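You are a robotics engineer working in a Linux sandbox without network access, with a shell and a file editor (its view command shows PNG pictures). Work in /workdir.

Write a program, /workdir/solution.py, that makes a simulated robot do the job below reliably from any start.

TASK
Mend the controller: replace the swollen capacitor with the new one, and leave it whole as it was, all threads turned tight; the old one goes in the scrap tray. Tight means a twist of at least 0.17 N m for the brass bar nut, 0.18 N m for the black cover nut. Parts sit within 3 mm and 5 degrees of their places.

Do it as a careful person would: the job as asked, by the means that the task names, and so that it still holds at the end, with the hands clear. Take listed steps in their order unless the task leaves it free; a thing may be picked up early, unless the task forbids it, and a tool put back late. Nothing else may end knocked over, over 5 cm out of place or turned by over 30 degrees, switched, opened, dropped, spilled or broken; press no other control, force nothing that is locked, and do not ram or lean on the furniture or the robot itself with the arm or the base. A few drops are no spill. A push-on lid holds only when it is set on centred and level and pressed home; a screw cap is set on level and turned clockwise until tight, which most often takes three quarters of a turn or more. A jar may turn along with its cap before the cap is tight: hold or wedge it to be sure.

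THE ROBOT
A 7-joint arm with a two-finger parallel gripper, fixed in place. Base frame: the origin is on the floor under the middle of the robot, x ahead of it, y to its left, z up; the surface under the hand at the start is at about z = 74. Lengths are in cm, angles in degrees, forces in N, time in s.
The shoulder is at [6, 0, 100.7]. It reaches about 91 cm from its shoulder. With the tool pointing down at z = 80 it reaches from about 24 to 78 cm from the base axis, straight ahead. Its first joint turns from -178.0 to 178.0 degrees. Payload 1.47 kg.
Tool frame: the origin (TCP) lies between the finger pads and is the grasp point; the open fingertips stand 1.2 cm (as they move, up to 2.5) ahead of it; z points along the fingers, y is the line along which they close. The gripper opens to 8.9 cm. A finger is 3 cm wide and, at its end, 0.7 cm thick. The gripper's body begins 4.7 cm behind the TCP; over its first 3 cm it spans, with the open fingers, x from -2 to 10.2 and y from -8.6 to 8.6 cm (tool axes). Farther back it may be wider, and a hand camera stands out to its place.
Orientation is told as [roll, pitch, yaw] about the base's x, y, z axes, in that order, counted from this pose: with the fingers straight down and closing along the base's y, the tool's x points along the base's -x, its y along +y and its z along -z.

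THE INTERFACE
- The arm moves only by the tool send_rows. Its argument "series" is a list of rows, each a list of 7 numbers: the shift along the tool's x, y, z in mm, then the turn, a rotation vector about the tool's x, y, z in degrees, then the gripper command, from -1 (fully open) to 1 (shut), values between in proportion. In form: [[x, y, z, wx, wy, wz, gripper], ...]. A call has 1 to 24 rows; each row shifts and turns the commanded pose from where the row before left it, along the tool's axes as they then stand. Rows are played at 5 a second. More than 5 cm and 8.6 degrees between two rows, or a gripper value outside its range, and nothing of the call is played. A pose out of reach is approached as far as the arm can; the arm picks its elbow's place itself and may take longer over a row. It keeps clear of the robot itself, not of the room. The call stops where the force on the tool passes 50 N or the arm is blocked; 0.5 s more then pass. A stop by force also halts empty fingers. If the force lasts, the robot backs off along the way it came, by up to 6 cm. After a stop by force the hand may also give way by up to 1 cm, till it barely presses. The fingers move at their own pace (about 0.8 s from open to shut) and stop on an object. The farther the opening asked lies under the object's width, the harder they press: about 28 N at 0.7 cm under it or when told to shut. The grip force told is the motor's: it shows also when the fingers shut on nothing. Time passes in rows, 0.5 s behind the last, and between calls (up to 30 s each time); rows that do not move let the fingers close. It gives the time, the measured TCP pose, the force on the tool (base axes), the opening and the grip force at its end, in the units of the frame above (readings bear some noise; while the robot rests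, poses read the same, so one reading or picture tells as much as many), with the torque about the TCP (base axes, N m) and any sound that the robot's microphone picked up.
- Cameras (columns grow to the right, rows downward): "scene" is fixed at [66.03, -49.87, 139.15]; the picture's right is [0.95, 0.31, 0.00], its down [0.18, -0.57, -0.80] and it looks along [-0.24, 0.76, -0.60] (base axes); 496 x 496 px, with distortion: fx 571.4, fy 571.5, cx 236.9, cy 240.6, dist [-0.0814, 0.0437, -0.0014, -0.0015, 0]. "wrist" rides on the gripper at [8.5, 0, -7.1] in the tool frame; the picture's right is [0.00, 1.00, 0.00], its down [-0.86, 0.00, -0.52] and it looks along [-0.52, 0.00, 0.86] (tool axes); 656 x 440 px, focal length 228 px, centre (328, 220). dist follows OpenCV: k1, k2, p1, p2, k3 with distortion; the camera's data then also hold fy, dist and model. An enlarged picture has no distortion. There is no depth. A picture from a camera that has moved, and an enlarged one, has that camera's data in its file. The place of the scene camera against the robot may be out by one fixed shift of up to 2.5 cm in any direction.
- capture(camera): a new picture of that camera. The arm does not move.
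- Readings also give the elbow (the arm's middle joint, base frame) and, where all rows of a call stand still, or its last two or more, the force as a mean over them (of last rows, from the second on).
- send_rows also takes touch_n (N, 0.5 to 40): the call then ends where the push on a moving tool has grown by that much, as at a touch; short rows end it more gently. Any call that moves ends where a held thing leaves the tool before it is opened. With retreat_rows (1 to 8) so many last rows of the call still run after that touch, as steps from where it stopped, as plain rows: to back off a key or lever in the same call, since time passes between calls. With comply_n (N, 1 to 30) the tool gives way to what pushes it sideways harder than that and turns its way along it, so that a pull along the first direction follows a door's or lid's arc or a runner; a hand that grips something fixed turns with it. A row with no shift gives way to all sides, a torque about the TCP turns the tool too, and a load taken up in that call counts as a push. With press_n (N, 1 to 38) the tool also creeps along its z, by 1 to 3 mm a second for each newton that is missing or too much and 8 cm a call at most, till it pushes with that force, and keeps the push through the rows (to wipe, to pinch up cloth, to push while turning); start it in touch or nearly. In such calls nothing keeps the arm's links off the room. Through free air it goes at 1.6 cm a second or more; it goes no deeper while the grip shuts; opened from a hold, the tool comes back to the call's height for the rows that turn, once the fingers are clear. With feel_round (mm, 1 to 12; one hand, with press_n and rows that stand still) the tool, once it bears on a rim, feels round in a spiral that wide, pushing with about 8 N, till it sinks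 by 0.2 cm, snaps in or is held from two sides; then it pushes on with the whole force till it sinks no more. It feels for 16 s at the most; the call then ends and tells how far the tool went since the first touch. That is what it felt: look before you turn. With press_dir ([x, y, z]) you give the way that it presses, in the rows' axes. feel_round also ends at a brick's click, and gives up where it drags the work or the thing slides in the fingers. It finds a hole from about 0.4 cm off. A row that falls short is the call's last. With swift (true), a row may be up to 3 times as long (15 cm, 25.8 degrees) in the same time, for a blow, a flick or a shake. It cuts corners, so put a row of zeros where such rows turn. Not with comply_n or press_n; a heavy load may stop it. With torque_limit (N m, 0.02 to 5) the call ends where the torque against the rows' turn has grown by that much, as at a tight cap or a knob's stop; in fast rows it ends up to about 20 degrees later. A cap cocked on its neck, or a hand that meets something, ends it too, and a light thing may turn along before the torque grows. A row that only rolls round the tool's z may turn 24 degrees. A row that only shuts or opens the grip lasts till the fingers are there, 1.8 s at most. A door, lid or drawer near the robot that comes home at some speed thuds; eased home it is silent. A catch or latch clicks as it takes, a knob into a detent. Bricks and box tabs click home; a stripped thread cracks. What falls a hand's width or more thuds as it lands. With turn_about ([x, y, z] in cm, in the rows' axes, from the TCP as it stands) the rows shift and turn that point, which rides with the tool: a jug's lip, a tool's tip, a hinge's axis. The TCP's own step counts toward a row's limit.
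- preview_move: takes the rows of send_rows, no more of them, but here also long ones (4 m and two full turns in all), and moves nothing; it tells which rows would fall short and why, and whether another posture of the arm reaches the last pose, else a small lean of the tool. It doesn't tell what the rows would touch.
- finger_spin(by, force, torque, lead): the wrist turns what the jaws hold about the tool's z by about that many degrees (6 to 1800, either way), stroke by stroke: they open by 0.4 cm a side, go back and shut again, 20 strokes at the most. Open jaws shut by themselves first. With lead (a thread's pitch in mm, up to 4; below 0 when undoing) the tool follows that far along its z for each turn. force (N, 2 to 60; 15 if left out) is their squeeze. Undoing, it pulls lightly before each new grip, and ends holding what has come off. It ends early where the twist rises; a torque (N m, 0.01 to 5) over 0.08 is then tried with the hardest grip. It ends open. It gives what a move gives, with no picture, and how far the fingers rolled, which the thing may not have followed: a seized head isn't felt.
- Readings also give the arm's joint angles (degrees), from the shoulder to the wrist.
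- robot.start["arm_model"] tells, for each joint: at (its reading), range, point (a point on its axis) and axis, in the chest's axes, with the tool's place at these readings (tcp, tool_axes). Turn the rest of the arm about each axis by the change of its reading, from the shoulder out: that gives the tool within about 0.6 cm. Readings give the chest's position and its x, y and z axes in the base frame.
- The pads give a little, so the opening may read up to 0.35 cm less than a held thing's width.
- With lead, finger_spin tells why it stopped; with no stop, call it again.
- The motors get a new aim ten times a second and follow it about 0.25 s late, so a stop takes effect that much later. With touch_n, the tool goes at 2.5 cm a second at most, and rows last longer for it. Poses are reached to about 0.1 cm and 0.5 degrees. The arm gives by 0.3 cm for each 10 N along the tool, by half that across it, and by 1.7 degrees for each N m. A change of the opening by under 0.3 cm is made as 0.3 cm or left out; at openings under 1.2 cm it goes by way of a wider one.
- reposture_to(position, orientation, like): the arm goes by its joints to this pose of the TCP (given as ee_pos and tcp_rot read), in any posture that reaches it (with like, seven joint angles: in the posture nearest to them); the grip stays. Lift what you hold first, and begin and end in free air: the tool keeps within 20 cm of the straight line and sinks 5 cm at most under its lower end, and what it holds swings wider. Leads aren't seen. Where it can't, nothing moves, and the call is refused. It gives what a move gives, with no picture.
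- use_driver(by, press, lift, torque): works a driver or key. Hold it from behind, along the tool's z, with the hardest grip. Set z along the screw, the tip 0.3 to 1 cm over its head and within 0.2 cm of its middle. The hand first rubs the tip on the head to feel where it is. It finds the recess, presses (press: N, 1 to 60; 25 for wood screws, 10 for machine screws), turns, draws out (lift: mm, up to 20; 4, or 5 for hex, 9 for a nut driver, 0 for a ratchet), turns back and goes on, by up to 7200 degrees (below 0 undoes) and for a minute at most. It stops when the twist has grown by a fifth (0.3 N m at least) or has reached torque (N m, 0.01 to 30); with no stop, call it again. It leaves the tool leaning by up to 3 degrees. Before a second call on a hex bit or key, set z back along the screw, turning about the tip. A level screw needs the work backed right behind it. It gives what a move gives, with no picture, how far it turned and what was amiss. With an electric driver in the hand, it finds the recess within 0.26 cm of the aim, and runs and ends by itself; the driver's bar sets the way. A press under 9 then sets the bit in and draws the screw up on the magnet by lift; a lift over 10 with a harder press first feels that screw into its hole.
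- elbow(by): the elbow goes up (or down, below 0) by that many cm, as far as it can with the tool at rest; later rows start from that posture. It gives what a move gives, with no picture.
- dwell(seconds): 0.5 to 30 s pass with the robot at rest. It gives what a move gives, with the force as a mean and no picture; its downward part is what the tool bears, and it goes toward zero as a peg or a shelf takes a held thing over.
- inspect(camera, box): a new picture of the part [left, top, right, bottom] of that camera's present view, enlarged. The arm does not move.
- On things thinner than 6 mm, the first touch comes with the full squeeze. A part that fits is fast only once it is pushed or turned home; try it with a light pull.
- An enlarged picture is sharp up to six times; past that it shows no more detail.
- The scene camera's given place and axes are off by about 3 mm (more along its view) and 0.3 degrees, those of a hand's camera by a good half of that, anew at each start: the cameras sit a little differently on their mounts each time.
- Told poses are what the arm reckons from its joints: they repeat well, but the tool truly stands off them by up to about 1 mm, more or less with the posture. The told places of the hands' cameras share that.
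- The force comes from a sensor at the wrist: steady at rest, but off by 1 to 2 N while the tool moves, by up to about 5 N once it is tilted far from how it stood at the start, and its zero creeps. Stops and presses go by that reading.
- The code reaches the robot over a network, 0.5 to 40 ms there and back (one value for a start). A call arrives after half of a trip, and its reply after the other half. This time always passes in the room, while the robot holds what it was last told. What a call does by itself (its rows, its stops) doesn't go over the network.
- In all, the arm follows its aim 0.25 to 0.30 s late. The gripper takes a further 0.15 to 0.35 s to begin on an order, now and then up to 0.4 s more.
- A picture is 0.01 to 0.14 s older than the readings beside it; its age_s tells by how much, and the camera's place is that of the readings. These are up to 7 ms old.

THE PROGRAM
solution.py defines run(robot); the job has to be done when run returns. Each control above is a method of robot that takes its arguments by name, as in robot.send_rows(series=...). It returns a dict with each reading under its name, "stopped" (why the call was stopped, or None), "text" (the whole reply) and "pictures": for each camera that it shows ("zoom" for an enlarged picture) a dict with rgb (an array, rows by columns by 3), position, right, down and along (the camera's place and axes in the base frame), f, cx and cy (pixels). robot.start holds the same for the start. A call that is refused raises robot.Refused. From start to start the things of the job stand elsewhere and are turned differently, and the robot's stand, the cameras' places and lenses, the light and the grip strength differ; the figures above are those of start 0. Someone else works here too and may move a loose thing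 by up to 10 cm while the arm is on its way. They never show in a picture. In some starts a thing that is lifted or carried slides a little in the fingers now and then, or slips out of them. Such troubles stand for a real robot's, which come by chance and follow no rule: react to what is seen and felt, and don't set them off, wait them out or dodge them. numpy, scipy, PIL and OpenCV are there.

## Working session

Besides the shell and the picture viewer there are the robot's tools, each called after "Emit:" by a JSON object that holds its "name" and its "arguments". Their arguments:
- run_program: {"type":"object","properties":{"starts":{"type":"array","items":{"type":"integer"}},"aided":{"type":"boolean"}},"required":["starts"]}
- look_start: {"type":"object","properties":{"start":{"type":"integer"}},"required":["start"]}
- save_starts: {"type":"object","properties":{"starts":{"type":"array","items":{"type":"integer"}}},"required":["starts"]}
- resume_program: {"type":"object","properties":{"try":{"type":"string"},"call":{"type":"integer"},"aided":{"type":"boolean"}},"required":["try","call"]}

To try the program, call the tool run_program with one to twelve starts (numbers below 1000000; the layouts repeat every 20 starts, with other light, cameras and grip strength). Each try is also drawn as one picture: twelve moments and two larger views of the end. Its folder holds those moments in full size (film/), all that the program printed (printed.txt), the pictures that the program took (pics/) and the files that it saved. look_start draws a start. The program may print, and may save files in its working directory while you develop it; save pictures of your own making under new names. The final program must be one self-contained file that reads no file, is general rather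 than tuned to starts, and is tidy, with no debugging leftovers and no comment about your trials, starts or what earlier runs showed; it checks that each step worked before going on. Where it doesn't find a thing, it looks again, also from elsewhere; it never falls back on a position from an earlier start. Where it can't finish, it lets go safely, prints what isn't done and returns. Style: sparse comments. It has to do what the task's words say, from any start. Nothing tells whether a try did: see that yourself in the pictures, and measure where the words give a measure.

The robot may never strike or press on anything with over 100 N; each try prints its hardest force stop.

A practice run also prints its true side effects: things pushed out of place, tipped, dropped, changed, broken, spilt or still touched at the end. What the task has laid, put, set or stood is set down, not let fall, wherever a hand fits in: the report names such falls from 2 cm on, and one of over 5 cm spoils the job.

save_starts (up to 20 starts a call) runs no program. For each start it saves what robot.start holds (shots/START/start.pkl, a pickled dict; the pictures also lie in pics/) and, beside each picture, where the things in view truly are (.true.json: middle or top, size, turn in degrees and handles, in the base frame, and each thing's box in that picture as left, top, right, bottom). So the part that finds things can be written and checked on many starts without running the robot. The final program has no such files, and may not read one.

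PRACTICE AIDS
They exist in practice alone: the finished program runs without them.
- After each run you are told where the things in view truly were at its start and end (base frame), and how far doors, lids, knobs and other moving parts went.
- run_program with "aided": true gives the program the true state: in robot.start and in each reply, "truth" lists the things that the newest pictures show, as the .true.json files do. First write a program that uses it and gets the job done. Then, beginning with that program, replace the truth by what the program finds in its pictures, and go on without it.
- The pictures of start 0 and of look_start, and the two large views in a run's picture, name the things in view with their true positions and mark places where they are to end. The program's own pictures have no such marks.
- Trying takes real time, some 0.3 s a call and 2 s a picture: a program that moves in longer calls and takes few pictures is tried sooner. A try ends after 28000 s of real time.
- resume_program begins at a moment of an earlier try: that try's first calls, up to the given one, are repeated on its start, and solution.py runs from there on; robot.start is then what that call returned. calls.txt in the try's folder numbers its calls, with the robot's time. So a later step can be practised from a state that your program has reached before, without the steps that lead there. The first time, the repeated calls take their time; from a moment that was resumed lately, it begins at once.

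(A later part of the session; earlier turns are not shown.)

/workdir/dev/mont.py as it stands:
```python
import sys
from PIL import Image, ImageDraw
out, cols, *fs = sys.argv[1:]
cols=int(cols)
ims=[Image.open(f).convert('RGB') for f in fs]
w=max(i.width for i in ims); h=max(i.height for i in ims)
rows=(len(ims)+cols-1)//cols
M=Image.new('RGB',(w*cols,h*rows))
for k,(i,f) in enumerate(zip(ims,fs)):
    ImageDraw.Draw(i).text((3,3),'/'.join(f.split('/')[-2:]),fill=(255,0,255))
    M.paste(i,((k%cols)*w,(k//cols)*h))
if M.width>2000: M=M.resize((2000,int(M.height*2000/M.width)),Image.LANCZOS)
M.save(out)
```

View /tmp/m1.png

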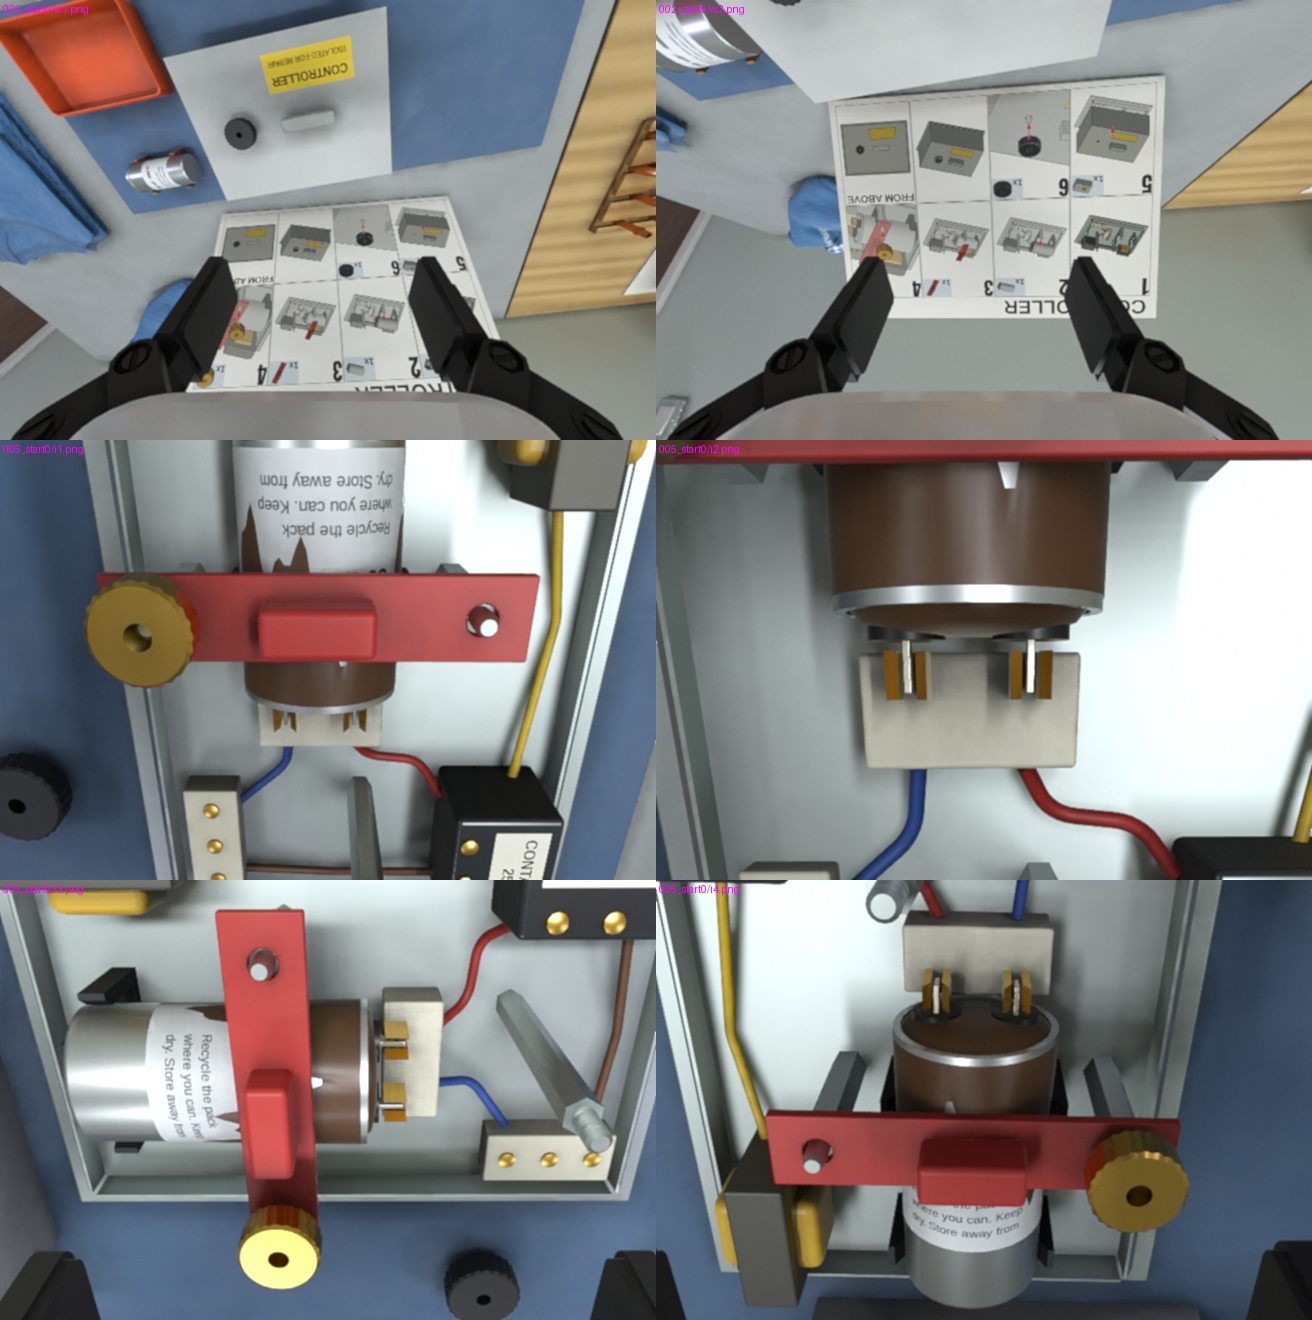

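```bash
cd /workdir; python3 dev/mont.py /tmp/m1.png 2 runs/009_start0/g0.png runs/009_start0/g1.png runs/009_start0/g3z.png runs/009_start0/t0.png runs/009_start0/e0.png runs/009_start0/e1.png runs/009_start0/e2.png runs/009_start0/n0.png;  python3 dev/mont.py /tmp/m2.png 2 runs/010_start0/g1.png runs/010_start0/b0.png runs/008_start0/bar1.png runs/008_start0/bar2.png runs/011_start0/c0.png runs/011_start0/c1.png runs/003_start0/n1.png runs/004_start0/stud.png
```

```text
(no output)
```

View /tmp/m1.png

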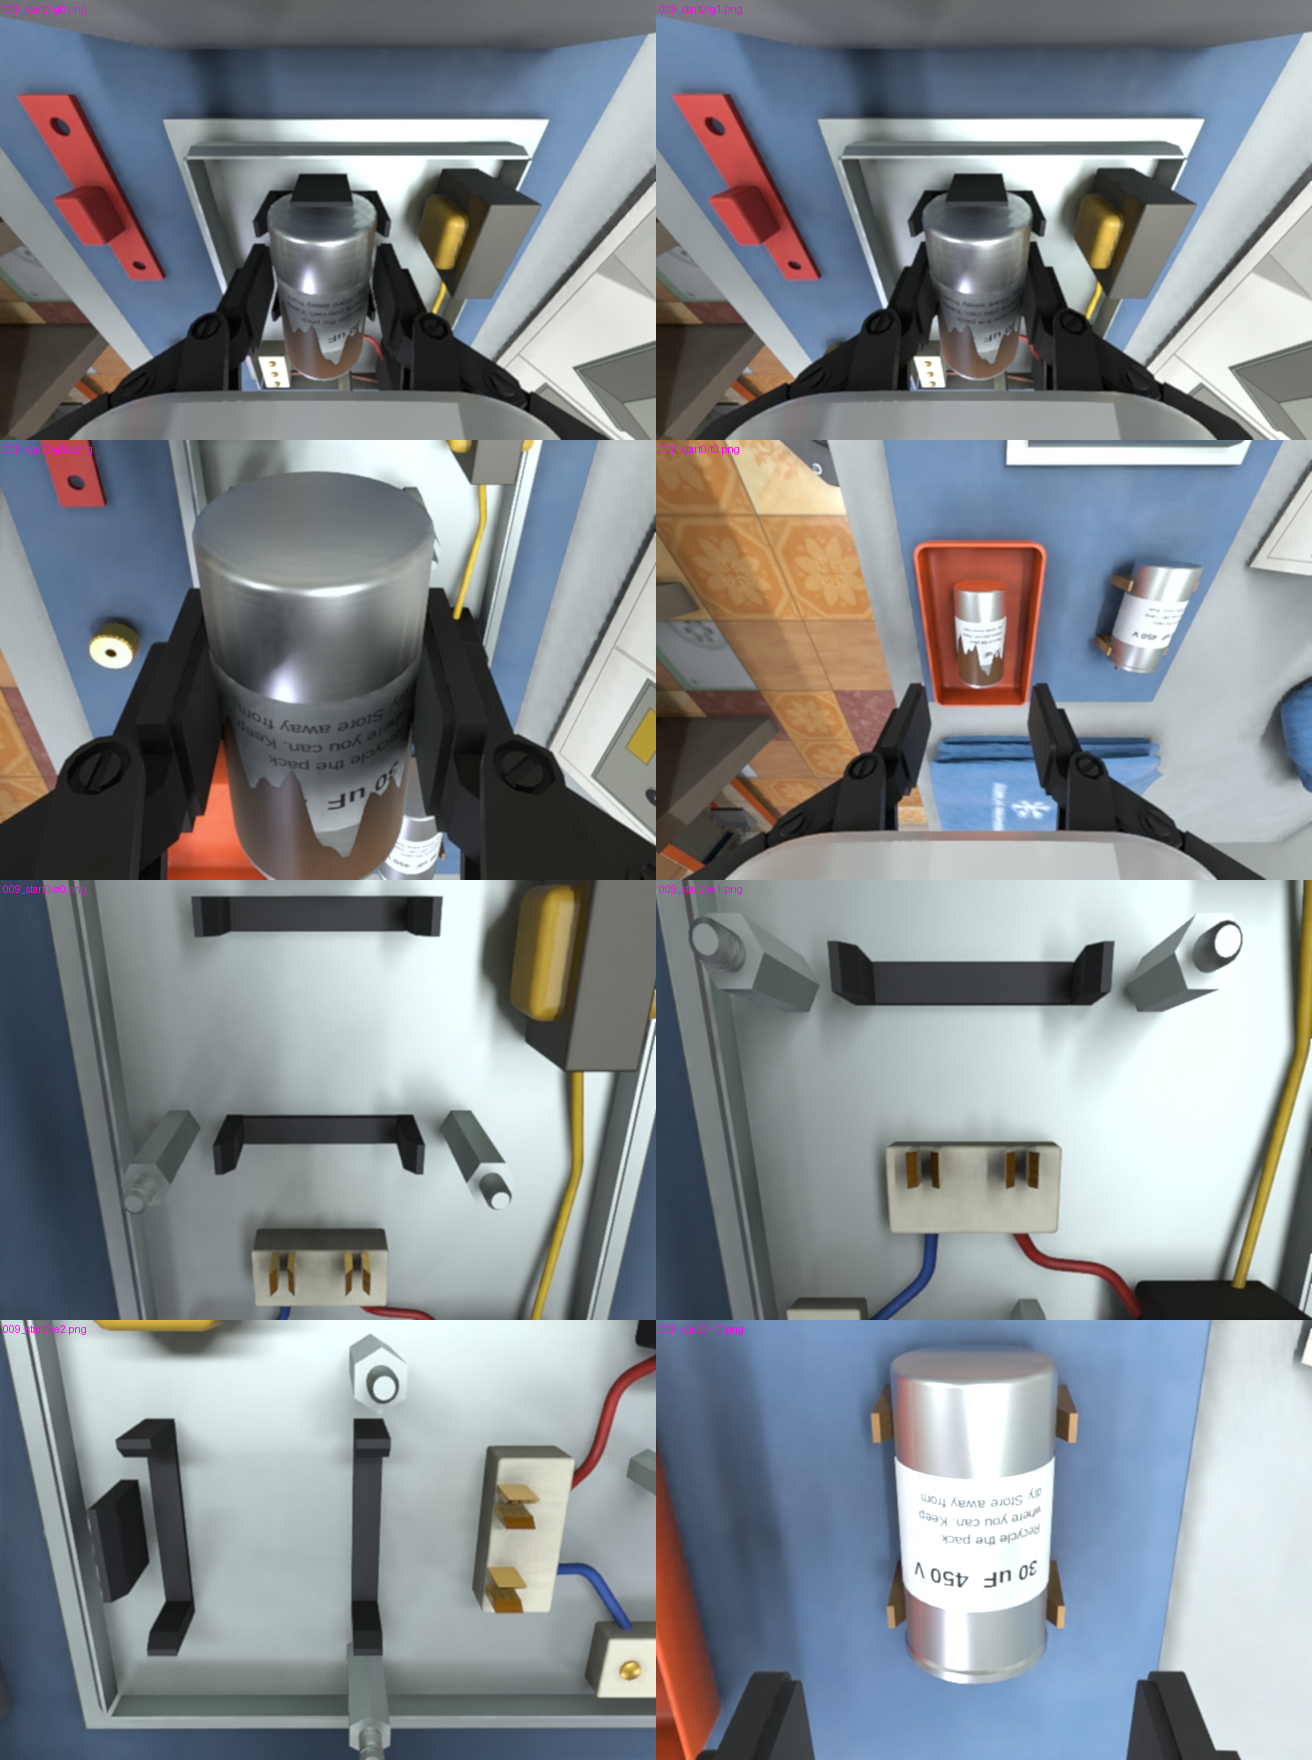

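View /tmp/m2.png

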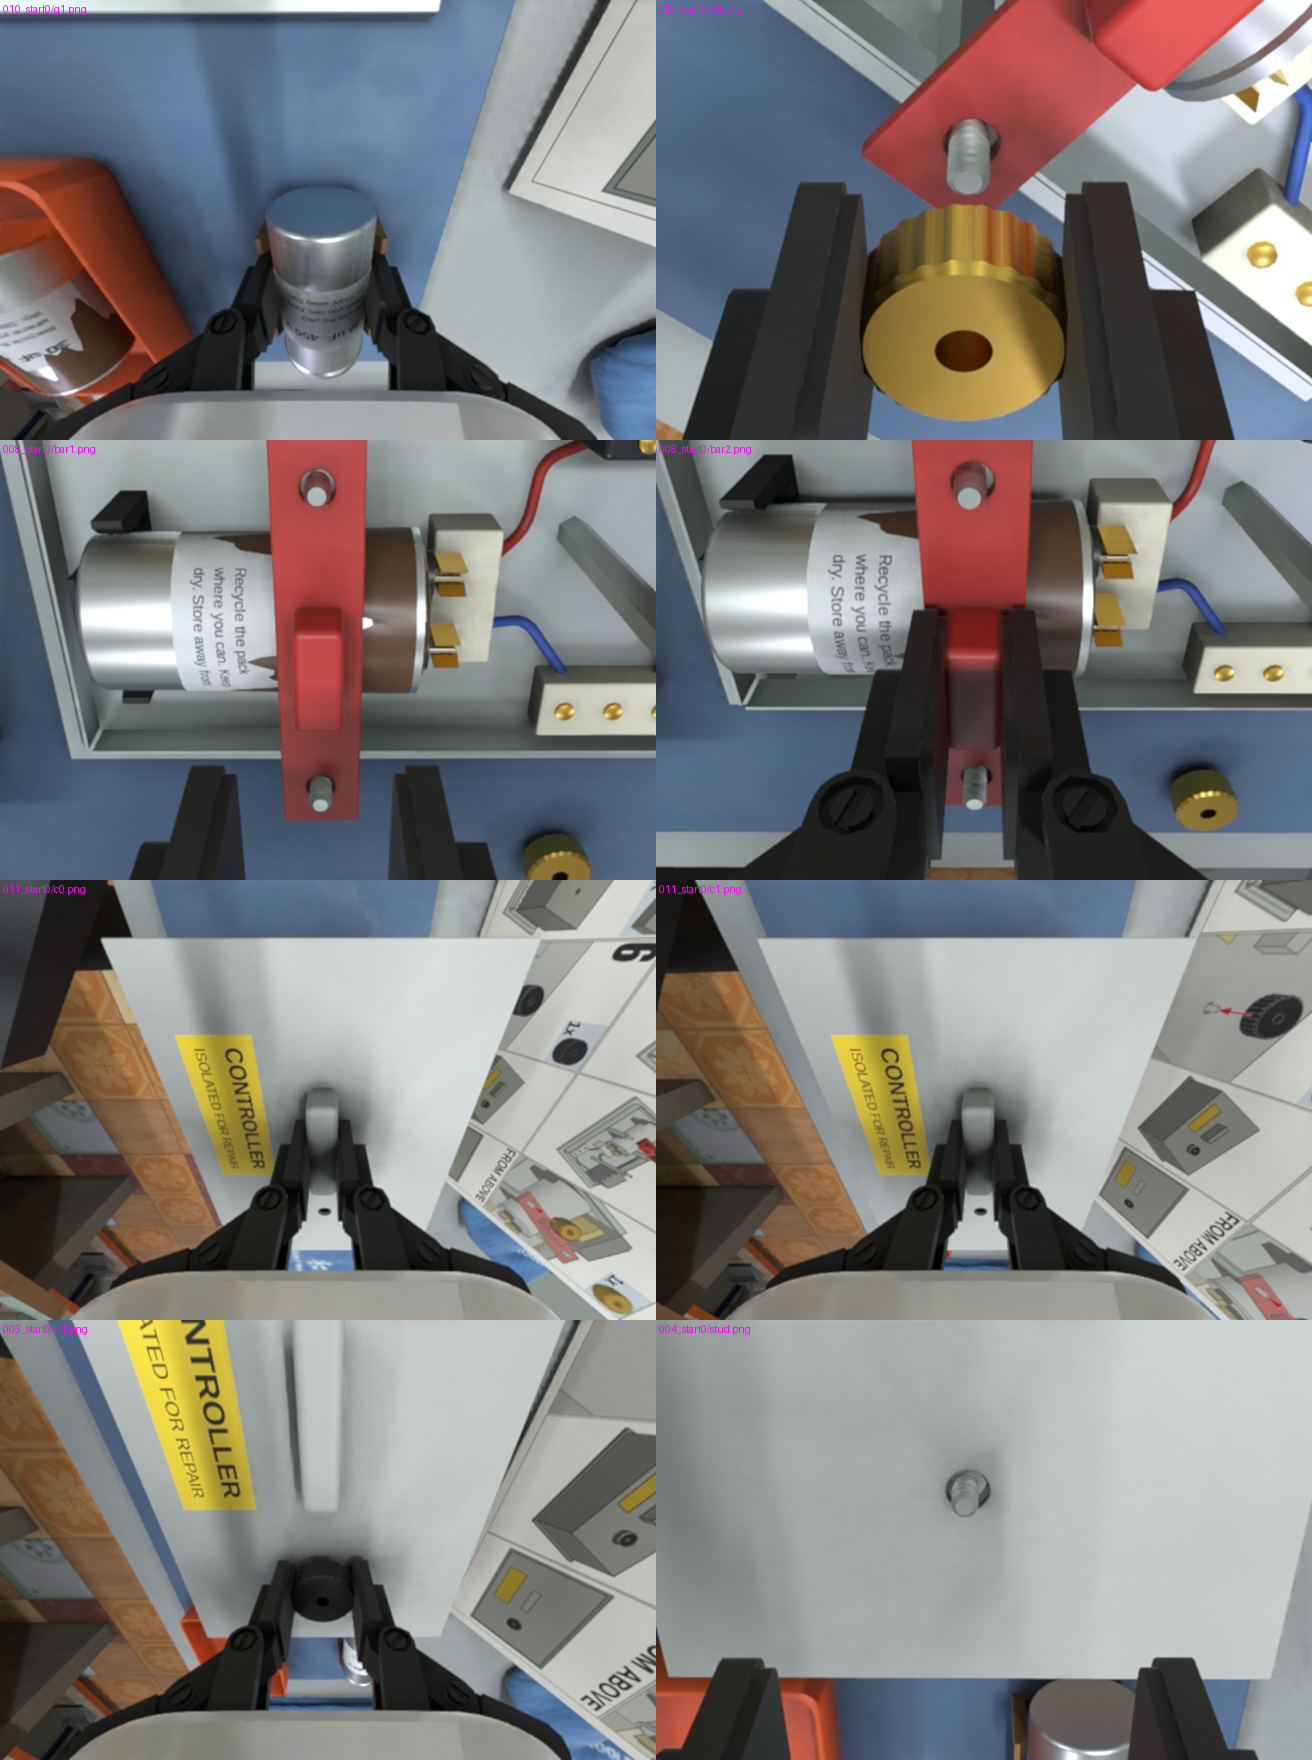

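```bash
cd /workdir; python3 - <<'EOF'
import pickle, json, numpy as np
for s in range(20):
    d = pickle.load(open(f'shots/{s}/start.pkl','rb'))
    t = {x['name']:x for x in json.load(open(f'shots/{s}/pics/000_scene.true.json'))['things']}
    c = t['controller cover']
    print(s, d['ee_pos'], d['joint angles'], c['centre'], c['yaw'], round(d['pictures']['wrist']['f'],1), d['grip_width'])
print(d['arm_model'])
print(d.keys())
EOF
```

```text
0 [26.97, 31.2, 109.09] [55.9, -19.7, 0.1, 116.3, 0.0, 83.4, -124.0] [48.7, 23.8, 81.1] -45.0 227.6 8.88
1 [8.16, 36.52, 108.37] [86.1, -21.7, 0.3, 119.2, 0.1, 82.5, -93.6] [38.8, 40.4, 81.1] -39.0 227.6 8.88
2 [38.88, -5.24, 111.58] [65.9, -48.7, -43.8, 115.7, -32.0, 101.5, -153.7] [49.6, -10.8, 81.1] -83.0 227.6 8.88
3 [39.15, 1.48, 105.14] [72.5, -50.3, -46.2, 127.5, -33.8, 92.0, -142.5] [45.9, 37.2, 81.1] -48.0 227.6 8.88
4 [45.79, -11.23, 107.23] [-41.4, -13.9, 22.4, 113.0, 5.3, 80.0, 159.5] [44.1, 29.1, 81.1] -40.0 227.6 8.87
5 [45.26, 2.7, 111.0] [82.7, -37.2, -54.4, 107.9, -29.6, 95.1, -148.1] [48.5, 42.2, 81.1] -41.0 227.6 8.88
6 [45.96, 3.69, 103.18] [85.3, -41.1, -60.2, 119.5, -35.0, 85.0, -144.0] [46.5, 23.7, 81.1] -48.0 227.6 8.89
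7 [46.98, 25.44, 112.11] [23.5, 1.9, 8.5, 89.5, -0.3, 88.7, -148.1] [56.3, 29.9, 81.1] -43.0 227.6 8.88
8 [11.78, 49.49, 111.86] [82.5, 5.2, 0.9, 85.9, -0.1, 89.0, -96.6] [38.2, 39.4, 81.1] -41.0 227.6 8.89
9 [44.82, -1.36, 108.28] [78.4, -42.7, -54.9, 113.5, -33.6, 93.4, -150.6] [37.0, 40.1, 81.1] -39.0 227.6 8.89
10 [40.45, 31.17, 105.38] [41.3, -2.9, 0.8, 106.0, 0.0, 77.0, -137.9] [48.5, 24.3, 81.1] -49.0 227.6 8.9
11 [41.66, -4.57, 102.67] [-85.7, -52.1, 54.1, 126.4, 39.7, 90.5, 134.9] [55.5, 16.7, 81.1] -51.0 227.6 8.88
12 [35.7, -0.93, 109.07] [75.3, -59.8, -40.8, 124.4, -35.7, 104.9, -138.5] [57.4, 32.7, 81.1] -46.0 227.6 8.87
13 [17.09, 45.43, 108.34] [75.7, -2.0, 0.6, 100.1, 0.0, 82.0, -103.7] [43.9, 42.1, 81.1] -39.0 227.6 8.87
14 [36.67, 32.5, 112.36] [46.0, -5.1, 0.7, 96.9, 0.0, 88.2, -133.3] [52.3, 35.6, 81.1] -49.0 227.6 8.88
15 [38.05, -6.61, 108.65] [-101.8, -65.2, 45.6, 119.9, 43.5, 110.0, 119.4] [49.0, 36.4, 81.1] -46.0 227.6 8.88
16 [17.27, 32.4, 103.23] [71.8, -26.5, -0.8, 131.4, -0.4, 75.1, -108.8] [44.7, 30.1, 81.1] -48.0 227.6 8.89
17 [14.35, 45.04, 111.89] [78.8, -3.0, 0.7, 95.4, 0.0, 87.7, -100.3] [53.2, 39.7, 81.1] -46.0 227.6 8.89
18 [36.19, 39.39, 110.31] [52.4, 4.0, 0.1, 89.9, 0.0, 86.0, -127.5] [54.6, 18.1, 81.1] -50.0 227.6 8.88
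19 [44.2, 2.28, 102.93] [81.5, -45.1, -57.0, 122.8, -36.5, 86.6, -143.4] [41.9, 36.6, 81.1] -40.0 227.6 8.89
{'at': [81.54, -45.08, -57.04, 122.82, -36.54, 86.63, -143.42], 'range': [[-175.0, 175.0], [-116.0, 118.0], [-175.0, 175.0], [-3.0, 181.0], [-175.0, 175.0], [-95.0, 178.0], [-175.0, 175.0]], 'point': [[6.0, 0.0, 0.0], [6.0, 0.0, 0.0], [2.95, -20.52, 20.69], [7.6, -19.18, 22.71], [38.1, -2.27, 26.91], [38.1, -2.27, 26.91], [44.2, 2.25, 17.21]], 'axis': [[0.0, 0.0, 1.0], [-0.9891, 0.1471, 0.0], [-0.1042, -0.7004, 0.7061], [-0.451, 0.666, 0.5942], [0.8014, 0.5952, -0.0589], [-0.5963, 0.8028, -0.0003], [0.0, -0.0003, -1.0]], 'slides': [False, False, False, False, False, False, False], 'tcp': [44.2, 2.25, 2.23], 'tool_axes': [[-1.0, -0.0004, 0.0], [-0.0004, 1.0, -0.0003], [0.0, -0.0003, -1.0]]}
dict_keys(['stopped', 'text', 'time_s', 'ee_pos', 'tcp_rot', 'force', 'ft_torque', 'grip_width', 'finger_force', 'joint angles', 'elbow', 'chest position', 'chest axes', 'pictures', 'arm_model'])
```

```bash
cd /workdir; df -h . | tail -1; ls runs/009_start0/pics | head -30; ls runs/009_start0/pics | wc -l; f=$(ls runs/009_start0/pics/*zoom*.json | head -1); cat $f; echo; ls runs/009_start0/pics/*true* | head -3; cat runs/009_start0/printed.txt | grep TRUE | tail -12; du -sh runs/009_start0
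```

```text
/dev/vda        252G  1.7G   80G   2% /
171_wrist.json
171_wrist.png
173_wrist.json
173_wrist.png
174_zoom.json
174_zoom.png
184_scene.json
184_scene.png
185_zoom.json
185_zoom.png
187_wrist.json
187_wrist.png
188_zoom.json
188_zoom.png
189_scene.json
189_scene.png
196_wrist.json
196_wrist.png
197_scene.json
197_scene.png
199_zoom.json
199_zoom.png
200_zoom.json
200_zoom.png
202_zoom.json
202_zoom.png
204_zoom.json
204_zoom.png
206_zoom.json
206_zoom.png
30
{"position": [66.03, -49.87, 139.15], "right": [0.9519, 0.3063, 0.0], "down": [0.1841, -0.5721, -0.7993], "along": [-0.2448, 0.7609, -0.601], "f": 2568.2, "cx": 166.1, "cy": 182.8, "age_s": 0.035}
   TRUE swollen capacitor [45.2, 25.1, 80.1] 45.0 90 [77.8, 82.3]
   TRUE controller chassis [48.7, 23.8, 80.1] -45.0 0 [74.9, 85.3]
   TRUE swollen capacitor [45.3, 25.1, 89.2] 45.0 90 [87.0, 91.4]
   TRUE controller chassis [48.7, 23.8, 80.1] -45.0 0 [74.9, 85.3]
   TRUE swollen capacitor [58.8, -1.2, 77.5] 45.0 90 [75.3, 79.7]
   TRUE scrap tray [58.6, -1.0, 76.6] -45.0 0 [74.9, 78.4]
23M	runs/009_start0ls: cannot access 'runs/009_start0/pics/*true*': No such file or directory
```

```bash
cd /workdir; cat runs/*/printed.txt | grep -o "stopped in row.*" | sed 's/row [0-9]*/row N/' | awk '{ if (length($0) > 62) print }' | sort | uniq -c | sort -rn | head; grep -h -i -E "^stopped|short|blocked" runs/*/printed.txt | cut -c1-300 | sort | uniq -c | head
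```

```text
     31 stopped in row N: the force on the tool changed by as much as was asked; the commanded pose now lies on the row's line, as far along as the tool got
      5 stopped in row N: the torque grew by the amount asked; the commanded pose is now the measured one
      1 stopped in row N: the force on the tool passed its limit at 125 N (the readings are from after the stop); the commanded pose is now the measured one
      4 stopped in row 3: the torque grew by the amount asked; the commanded pose is now the measured one
      1 stopped in row 7: the force on the tool changed by as much as was asked; the commanded pose now lies on the row's line, as far along as the tool got
      1 stopped in row 9: the torque grew by the amount asked; the commanded pose is now the measured one
      1 stopped: the twist at the wrist rose to the torque asked for
      1 {'stopped': None, 'text': "would fall short: row 1 (row 1: the arm would meet the robot's body; short by 0.0 cm and 18.0 degrees; another posture of the arm reaches the last pose)", 'would fall short': "row 1 (row 1: the arm would meet the robot's body; short by 0.0 cm and 18.0 degrees; another post
      1 {'stopped': None, 'text': 'time_s: 68.5\nee_pos: [31.0, 37.21, 90.03]\ntcp_rot: [0.1, 0.0, -45.0]\nforce: [0.2, -0.2, 0.2]\nft_torque: [0.04, 0.04, -0.01]\ngrip_width: 0.96\nfinger_force: 0.0\njoint angles: [40.8, 0.6, 15.3, 127.9, -0.2, 51.4, -78.8]\nelbow: [9.19, 4.59, 129.88]\nchest position: [0.
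```

```bash
cd /workdir; cat > dev/a_head.py <<'EOF'
"""Replaces the swollen capacitor of the controller and closes the controller again.

Lengths are in cm and angles in degrees. Poses are 4 x 4 matrices in the robot's base frame.
"""
import cv2
import numpy as np
from scipy.spatial.transform import Rotation

UP = np.array([0.0, 0.0, 1.0])
TOOL_DOWN = np.diag([-1.0, 1.0, -1.0, 1.0])
FULL_OPENING = 8.9


class Trouble(Exception):
    """A step did not work and may be tried again."""


def pose(xyz=(0, 0, 0), yaw=0.0, rotvec=None):
    matrix = np.eye(4)
    matrix[:3, :3] = Rotation.from_rotvec((0, 0, yaw) if rotvec is None else rotvec, degrees=True).as_matrix()
    matrix[:3, 3] = xyz
    return matrix


def inverse(matrix):
    return np.linalg.inv(matrix)


def apply(matrix, points):
    return np.asarray(points, float) @ matrix[:3, :3].T + matrix[:3, 3]


def shifted(matrix, by):
    return pose(by) @ matrix


def at_height(matrix, z):
    return shifted(matrix, (0, 0, z - matrix[2, 3]))


def rotvec_of(matrix):
    return Rotation.from_matrix(matrix[:3, :3]).as_rotvec(degrees=True)


def yaw_of(matrix):
    return np.degrees(np.arctan2(-matrix[0, 1], matrix[1, 1]))


def wrap(angle, period=360.0):
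    return (angle + period / 2) % period - period / 2


def unit(vectors):
    return vectors / np.maximum(np.linalg.norm(vectors, axis=-1, keepdims=True), 1e-9)


def pointing_down(xyz, yaw):
    return pose(xyz, yaw) @ TOOL_DOWN

EOF
cat > dev/b_arm.py <<'EOF'

class Arm:
    """Turns goal poses into rows and keeps track of the commanded pose."""

    def __init__(self, robot):
        self.robot = robot
        self.read(robot.start)
        self.aim = self.tool.copy()
        self.opening = 0.0 if self.reply['finger_force'] > 5 else self.width

    def read(self, reply):
        self.reply = reply
        turn = Rotation.from_euler('xyz', reply['tcp_rot'], degrees=True).as_rotvec(degrees=True)
        self.tool = pose(reply['ee_pos'], rotvec=turn) @ TOOL_DOWN
        self.width = reply['grip_width']
        self.wrist = reply['joint angles'][6]
        return reply

    def row(self, shift=(0, 0, 0), turn=(0, 0, 0)):
        command = np.clip(1 - 2 * self.opening / FULL_OPENING, -1, 1)
        return [float(v) for v in (*np.multiply(shift, 10), *turn, command)]

    def play(self, rows, **options):
        """Sends the rows and tells whether all of them were played."""
        for first in range(0, len(rows), 24):
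            series, start = rows[first:first + 24], self.aim[:3, 3]
            reply = self.read(self.robot.send_rows(series=series, **options))
            for row in series:
                self.aim = self.aim @ pose(np.divide(row[:3], 10), rotvec=row[3:6])
            if reply['stopped'] and "row's line" in reply['stopped']:
                way = unit(self.aim[:3, 3] - start)
                self.aim[:3, 3] = start + way * (way @ (self.tool[:3, 3] - start))
            elif reply['stopped']:
                self.aim = self.tool.copy()
            self.anchor()
            if reply['stopped']:
                return False
        return True

    def anchor(self):
        """Takes over whatever of the tool's offset from its aim is too large to be friction."""
        shift = self.tool[:3, 3] - self.aim[:3, 3]
        turn = rotvec_of(self.tool @ inverse(self.aim))
        self.aim[:3, :3] = pose(rotvec=turn - np.clip(turn, -0.7, 0.7))[:3, :3] @ self.aim[:3, :3]
        self.aim[:3, 3] += shift - np.clip(shift, -0.15, 0.15)

    @staticmethod
    def wrist_at(tool):
        """The last joint's angle with the arm in its plain posture."""
        return wrap(np.degrees(np.arctan2(tool[1, 3], tool[0, 3] - 6)) - yaw_of(tool) - 180)

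    def turn_to(self, goal):
        """The change of yaw that gets to the goal without passing the last joint's stop."""
        turn = wrap(yaw_of(goal) - yaw_of(self.aim))
        return turn + 360 * round((self.wrist - self.wrist_at(goal) - turn) / 360)

    def go(self, goal, step=4.0, **options):
        turn = self.turn_to(goal)
        shift = goal[:3, 3] - self.aim[:3, 3]
        lean = rotvec_of(pose(yaw=-turn) @ goal @ inverse(self.aim))
        count = int(max(1, np.ceil(np.linalg.norm(shift) / step), np.ceil((abs(turn) + np.linalg.norm(lean)) / 8.4)))
        rows, last = [], self.aim
        for part in np.arange(1, count + 1) / count:
            here = pose(yaw=part * turn) @ pose(rotvec=part * lean) @ self.aim
            here[:3, 3] = self.aim[:3, 3] + part * shift
            change, last = inverse(last) @ here, here
            rows.append(self.row(change[:3, 3], rotvec_of(change)))
        return self.play(rows, **options)

    def lift(self, by, **options):
        return self.go(shifted(self.aim, by * UP), **options)

    def roll_rows(self, by, lead=0.0):
        count = int(np.ceil(abs(by) / 23))
        return [self.row((0, 0, lead * by / 360 / count), (0, 0, by / count)) for _ in range(count)]

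    def roll(self, by, lead=0.0, **options):
        return self.play(self.roll_rows(by, lead), **options)

    def grip_rows(self, opening):
        self.opening = opening
        return [self.row()]

    def grip(self, opening):
        self.play(self.grip_rows(opening))
        return self.width

EOF
cat > dev/collect.py <<'EOF'
import pickle

NAMES = dict(cover='controller cover', chassis='controller chassis', black='black cover nut', brass='brass bar nut', bar='red clamp bar',
             old='swollen capacitor', new='new capacitor', tray='scrap tray')


class Collect:
    def __init__(s, robot):
        s.r = robot; s.a = Arm(robot); s.T = {}; s.n = 0; s.note(robot.start)
        s.z0 = 0

    def note(s, rep):
        for t in rep.get('truth', []):
            for k, n in NAMES.items():
                if t['name'] == n and 'centre' in t: s.T[k] = t
                elif t['name'] == n and 'top' in t: s.T['tray'] = dict(t, centre=[t['top'][0], t['top'][1], 76.6], tilt=0, foot_top_z=[74.9, 78.4])

    def log(s, *a):
        r = s.a.reply
        print(r['time_s'], *a, flush=True)

    def save(s, tag, rep, key):
        pic = dict(rep['pictures'][key]); pic['png'] = cv2.imencode('.png', pic.pop('rgb')[:, :, ::-1])[1]
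        s.note(rep); s.n += 1
        pickle.dump(dict(pic, tool=s.a.tool, width=s.a.width, truth=rep.get('truth'), known=dict(s.T)), open(f'{s.n:03d}_{tag}.pkl', 'wb'))
        return pic

    def full(s, tag, cam='wrist'):
        return s.save(tag, s.r.capture(camera=cam), cam)

    def zoom(s, tag, P, radius):
        q = apply(inverse(s.a.tool), P) - [8.5, 0, -7.14]
        z = q @ [-0.5177, 0, 0.8556]
        u = 328 + 227.6 * q[1] / z; v = 220 + 227.6 * (q @ [-0.8556, 0, -0.5177]) / z
        h = min(220, max(37, 227.6 * radius / z)); w = h * 656 / 440
        u = np.clip(u, w, 656 - w); v = np.clip(v, h, 440 - h)
        return s.save(tag, s.r.inspect(camera='wrist', box=[int(u - w), int(v - h), int(u + w), int(v + h)]), 'zoom')

    def P(s, k):
        t = s.T[k]; yaw = t['yaw'] - (90 if k in ('old', 'new') else 0)
        return pose(t['centre'], yaw)

    def travel(s, goal, z=None):
        a = s.a
        z = goal[2, 3] if z is None else z
        if a.aim[2, 3] < z - 0.3: a.go(at_height(a.aim, z), step=2.5)
        turn = a.turn_to(goal)
        if abs(turn) > 60 and a.opening > 0: a.roll(-turn)
        ok = a.go(at_height(goal, max(z, goal[2, 3])), step=3.5)
        if not ok: s.log('TRAVEL STOP', a.reply['stopped'])
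        s.sounds()

    def sounds(s):
        t = s.a.reply['text']
        if 'sound' in t or 'hear' in t: s.log('SOUND', [l for l in t.split('\n') if 'sound' in l or 'hear' in l])

    def hover(s, k, grasp, opening, z, radius, tag):
        """grasp: function of the part's pose"""
        s.a.opening = opening
        for _ in range(3):
            before = s.P(k)
            s.travel(at_height(grasp(before), z))
            s.zoom(tag, before[:3, 3], radius)
            d = np.linalg.norm(s.P(k)[:3, 3] - before[:3, 3])
            if d < 0.3: break
            s.log('MOVED', k, d.round(1), before[:3, 3], yaw_of(before), s.T[k])
            s.full(tag + '_moved'); s.full(tag + '_moved_scene', 'scene')
        return grasp(s.P(k))

    def grab(s, goal, w):
        a = s.a
        if not a.go(goal, touch_n=6): s.log('DESCENT STOP', (a.tool[:3, 3] - goal[:3, 3]).round(2)); s.full('descent_stop'); s.full('descent_stop_scene', 'scene')
        got = a.grip(0)
        s.log('grip', got, a.reply['finger_force'])
        if abs(got - w) > 0.3: s.full('badgrip'); raise Trouble('grip')

    def rel(s, k):
        s.note(s.a.reply)
        r = inverse(s.a.tool) @ s.P(k)
        return r

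    def held(s, k, tag, radius, w):
        s.zoom(tag, s.P(k)[:3, 3] if k == 'cover' and False else apply(s.a.tool, (0, 0, 1.5)), radius)
        r = s.rel(k)
        s.log('held', k, tag, r[:3, 3].round(1), 'yaw', round(wrap(yaw_of(s.P(k)) - yaw_of(s.a.tool))), 'tilt', s.T[k]['tilt'], 'w', s.a.width)
        if s.a.width < w - 0.5:
            s.full('lost'); s.full('lost_scene', 'scene'); s.log('LOST', k, s.T[k]); raise Trouble('lost')
        return r

    def put(s, goal, opening, touch=2.5):
        a = s.a
        if not a.go(shifted(goal, 0.7 * UP), touch_n=8): s.log('EARLY TOUCH', (a.tool[2, 3] - goal[2, 3]).round(2)); s.full('early')
        else:
            a.go(shifted(goal, -0.8 * UP), step=0.15, touch_n=touch)
            s.log('touch', (a.tool[2, 3] - goal[2, 3]).round(2), a.reply['force'], 'w', a.width)
        s.sounds()
        if opening: a.grip(opening); s.sounds()

    def undo(s, k, lo, hi, gap):
        a = s.a; turned = 0
        for n in range(40):
            if n: a.play(a.grip_rows(gap) + a.roll_rows(hi - lo) + a.grip_rows(0) + a.roll_rows(lo - hi, 0.1))
            else: a.roll(lo - hi, 0.1)
            turned += hi - lo
            if turned > 1300:
                z = a.aim.copy()
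                if a.lift(0.4, step=0.1, touch_n=4): s.log('off after', turned); return
                a.go(z)
        raise Trouble('undo')

    def screw(s, k, span, gap):
        a = s.a
        a.play(a.roll_rows(span), press_n=4); a.aim[2, 3] = a.tool[2, 3]
        z = a.aim.copy()
        free = a.lift(0.3, step=0.1, touch_n=4); a.go(z)
        s.note(a.reply); s.log('engaged', not free, s.T[k])
        if free: s.full('not_engaged'); raise Trouble('engage')
        for n in range(40):
            a.play(a.grip_rows(gap) + a.roll_rows(-span) + a.grip_rows(0))
            T = []
            pieces = 1 if n * span < 1300 else int(np.ceil(span / 14))
            for j in range(pieces):
                a.roll(span / pieces, 0.1); T.append(a.reply['ft_torque'][2]); s.sounds()
                if len(T) >= 5 and np.mean(T[-5:]) > 0.3: break
            if np.mean(T[-5:]) > 0.06: s.note(a.reply); s.log(n, T, s.T[k], a.tool[2, 3].round(2))
            if pieces > 1 and np.mean(T[-5:]) > 0.17 and (k == 'brass' and np.mean(T) > 0.12 or np.mean(T[-5:]) > 0.26): return
        raise Trouble('screw')

    def run(s):
        a = s.a
        s.save('start_scene', s.r.start, 'scene'); s.save('start_wrist', s.r.start, 'wrist')
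        kit = at_height(s.P('cover'), 0); Y = yaw_of(kit)
        K = lambda x, y, z, dy=0: pointing_down(apply(kit, (x, y, z)), Y + dy)
        a.go(at_height(a.aim, max(a.aim[2, 3], 108)))
        for n, (dy, x, y, z) in enumerate([(-180, -4, -2, 100), (-90, 0, -6, 97), (0, 5, -2, 100)]):
            s.travel(K(x, y, max(z, 106 if n == 0 else 0), dy)); a.go(K(x, y, z, dy))
            s.full(f'cal{n}'); s.log('cal', a.reply['joint angles'])
        # black nut
        az = lambda p: np.degrees(np.arctan2(p[1], p[0] - 6))
        nut = lambda j7: lambda p: pointing_down(p[:3, 3] + [0, 0, 1.9], az(p[:3, 3]) - 180 - j7)
        g = s.hover('black', nut(140), 4.8, 94, 3, 'black_on')
        kit = at_height(s.P('cover'), 0); Y = yaw_of(kit)
        s.grab(g, 3.1); s.undo('black', -140, 140, 4.0)
        a.lift(3); s.held('black', 'black_held', 2.5, 3.1)
        s.travel(K(-20, -13, 91)); a.go(K(-20, -13, 83)); s.held('black', 'black_held2', 2.5, 3.1)
        s.put(K(-20, -13, 77.8), 4.4); a.lift(8); s.zoom('black_parked', s.P('black')[:3, 3], 3)
        # cover
        handle = lambda p: p @ pointing_down((-2, 0, 6.3), 0)
        g = s.hover('cover', handle, 3.2, 98, 14, 'cover_on')
        s.grab(g, 1.4); a.go(at_height(a.aim, 98.5), step=1.5); s.held('cover', 'cover_held', 14, 1.4)
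        s.travel(K(-27.5, 0, 98.5)); s.held('cover', 'cover_held2', 14, 1.4)
        s.put(K(-27.5, 0, 86.85), 3.2); a.go(at_height(a.aim, 97)); s.full('cover_parked')
        # brass nut
        s.travel(K(5, -1, 97)); s.full('open_D'); s.travel(K(0, -6, 95, -90)); s.full('open_90')
        kit = at_height(s.P('chassis'), 0); Y = yaw_of(kit)
        bn = lambda dy, dz=2.0: lambda p: pointing_down(p[:3, 3] + [0, 0, dz], Y + dy)
        g = s.hover('brass', bn(-132), 3.5, 90, 2.5, 'brass_on')
        s.grab(g, 2.45); s.undo('brass', 0, 84, 3.1)
        a.lift(3); s.held('brass', 'brass_held', 2.5, 2.45)
        s.travel(K(7, -13.5, 90)); s.held('brass', 'brass_held2', 2.5, 2.45)
        s.put(K(7, -13.5, 77.8), 3.8); a.lift(8); s.zoom('brass_parked', s.P('brass')[:3, 3], 3)
        # bar
        bar = lambda p: p @ pointing_down((0, 0, 2.15), -90) if abs(wrap(yaw_of(p) - Y)) < 20 or abs(wrap(yaw_of(p) - Y - 90)) < 45 else p @ pointing_down((0, 0, 2.15), 90)
        bar = lambda p: p @ pointing_down((0, 0, 2.15), -90)
        g = s.hover('bar', bar, 2.8, 91, 7, 'bar_on')
        s.grab(g, 1.2); a.go(at_height(a.aim, 89), step=1); s.held('bar', 'bar_held', 7, 1.2)
        s.travel(K(-7, -13.5, 89)); s.held('bar', 'bar_held2', 7, 1.2)
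        s.put(K(-7, -13.5, 78.0), 2.8); a.lift(9); s.zoom('bar_parked', s.P('bar')[:3, 3], 7)
        # old capacitor
        cap = lambda p: p @ pointing_down((-1.15, 0, 1.2), 0)
        g = s.hover('old', cap, 5.5, 91, 8, 'old_on')
        s.grab(g, 4.48); a.go(at_height(a.aim, 90.5), step=1.5); s.held('old', 'old_held', 7, 4.48)
        for _ in range(2):
            tray = at_height(s.P('tray'), 0)
            s.travel(tray @ pointing_down((-1, 0, 90.5), 0)); s.full('tray_over'); s.held('old', 'old_held2', 7, 4.48)
            if np.linalg.norm(s.P('tray')[:2, 3] - tray[:2, 3]) < 0.4: break
            s.log('MOVED tray', s.T['tray'])
        s.put(tray @ pointing_down((-1, 0, 78.7), 0), 5.5); a.go(at_height(a.aim, 92)); s.full('tray_after')
        s.travel(K(2, -1, 95)); s.full('empty_D')
        # new capacitor
        g = s.hover('new', cap, 5.8, 91, 8, 'new_on')
        s.grab(g, 4.48); a.go(at_height(a.aim, 90.5), step=1.5); s.held('new', 'new_held', 7, 4.48)
        s.travel(K(-4.6, -1.5, 90.5)); r = s.held('new', 'new_held2', 7, 4.48); s.full('new_over')
        kit = at_height(s.P('chassis'), 0); Y = yaw_of(kit)
        s.put(kit @ pose((-3.45, -1.5, 78.1)) @ inverse(r), 5.4, 5); a.go(at_height(a.aim, 91)); s.zoom('new_in', s.P('new')[:3, 3], 8)
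        s.log('placed', s.T['new'])
        # bar
        g = s.hover('bar', bar, 2.8, 88, 7, 'bar_again')
        s.grab(g, 1.2); a.go(at_height(a.aim, 89), step=1.5); s.held('bar', 'bar_held3', 7, 1.2)
        s.travel(K(-2.2, -1.5, 89, -90)); r = s.held('bar', 'bar_held4', 7, 1.2); s.full('bar_over')
        kit = at_height(s.P('chassis'), 0); Y = yaw_of(kit)
        s.put(kit @ pose((-2.2, -1.5, 81.45)) @ inverse(r), 2.8); a.go(at_height(a.aim, 91)); s.zoom('bar_in', s.P('bar')[:3, 3], 7)
        s.log('placed', s.T['bar'])
        # brass nut
        g = s.hover('brass', bn(0, 2.1), 3.8, 88, 3, 'brass_again')
        s.grab(g, 2.45); a.go(at_height(a.aim, 89), step=1.5); s.held('brass', 'brass_held3', 2.5, 2.45)
        s.travel(K(-2.2, -5.7, 89, -48)); r = s.held('brass', 'brass_held4', 4, 2.45)
        kit = at_height(s.P('chassis'), 0); Y = yaw_of(kit)
        g = K(-2.2, -5.7, 84.39, -48); g = shifted(g, -g[:3, :2] @ r[:2, 3] * (np.abs(r[:2, 3]).max() > 0.15))
        s.put(g, None, 2); s.screw('brass', 84, 3.1); a.grip(3.1); a.go(at_height(a.aim, 91)); s.zoom('brass_in', s.P('brass')[:3, 3], 3)
        s.travel(K(5, -1, 97)); s.full('closed_D')
        # cover
        g = s.hover('cover', lambda p: p @ pointing_down((-2, 0, 6.35), 0), 3.2, 98, 14, 'cover_again')
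        s.grab(g, 1.4); a.go(at_height(a.aim, 98.5), step=1.5); s.held('cover', 'cover_held3', 14, 1.4)
        s.travel(K(-2, 0, 98.5)); r = s.held('cover', 'cover_held4', 14, 1.4); s.full('cover_over_scene', 'scene')
        kit = at_height(s.P('chassis'), 0); Y = yaw_of(kit)
        s.put(kit @ pose((0, 0, 81.1)) @ inverse(r), 3.2, 4); a.go(at_height(a.aim, 98)); s.full('cover_in')
        s.log('placed', s.T['cover'])
        s.zoom('stud', apply(kit, (5.5, 0, 85)), 3)
        # black nut
        g = s.hover('black', bn(0, 1.9), 4.6, 90, 3, 'black_again')
        s.grab(g, 3.1); a.go(at_height(a.aim, 92), step=1.5); s.held('black', 'black_held3', 2.5, 3.1)
        p = apply(kit, (5.5, 0, 88.03)); g = pointing_down(p, az(p) - 180 + 140)
        s.travel(at_height(g, 92)); r = s.held('black', 'black_held4', 4, 3.1)
        g = shifted(g, -g[:3, :2] @ r[:2, 3] * (np.abs(r[:2, 3]).max() > 0.15))
        s.put(g, None, 2); s.screw('black', 280, 4.0); a.grip(4.4); a.go(at_height(a.aim, 95)); s.zoom('black_in', s.P('black')[:3, 3], 3)
        a.go(at_height(a.aim, 104)); s.full('end')
        s.log('DONE')


def run(robot):
    c = Collect(robot)
    try:
        c.run()
    except Trouble as e:
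        c.log('TROUBLE', e)
EOF
cat dev/a_head.py dev/b_arm.py dev/collect.py > solution.py
```

```text
(no output)
```

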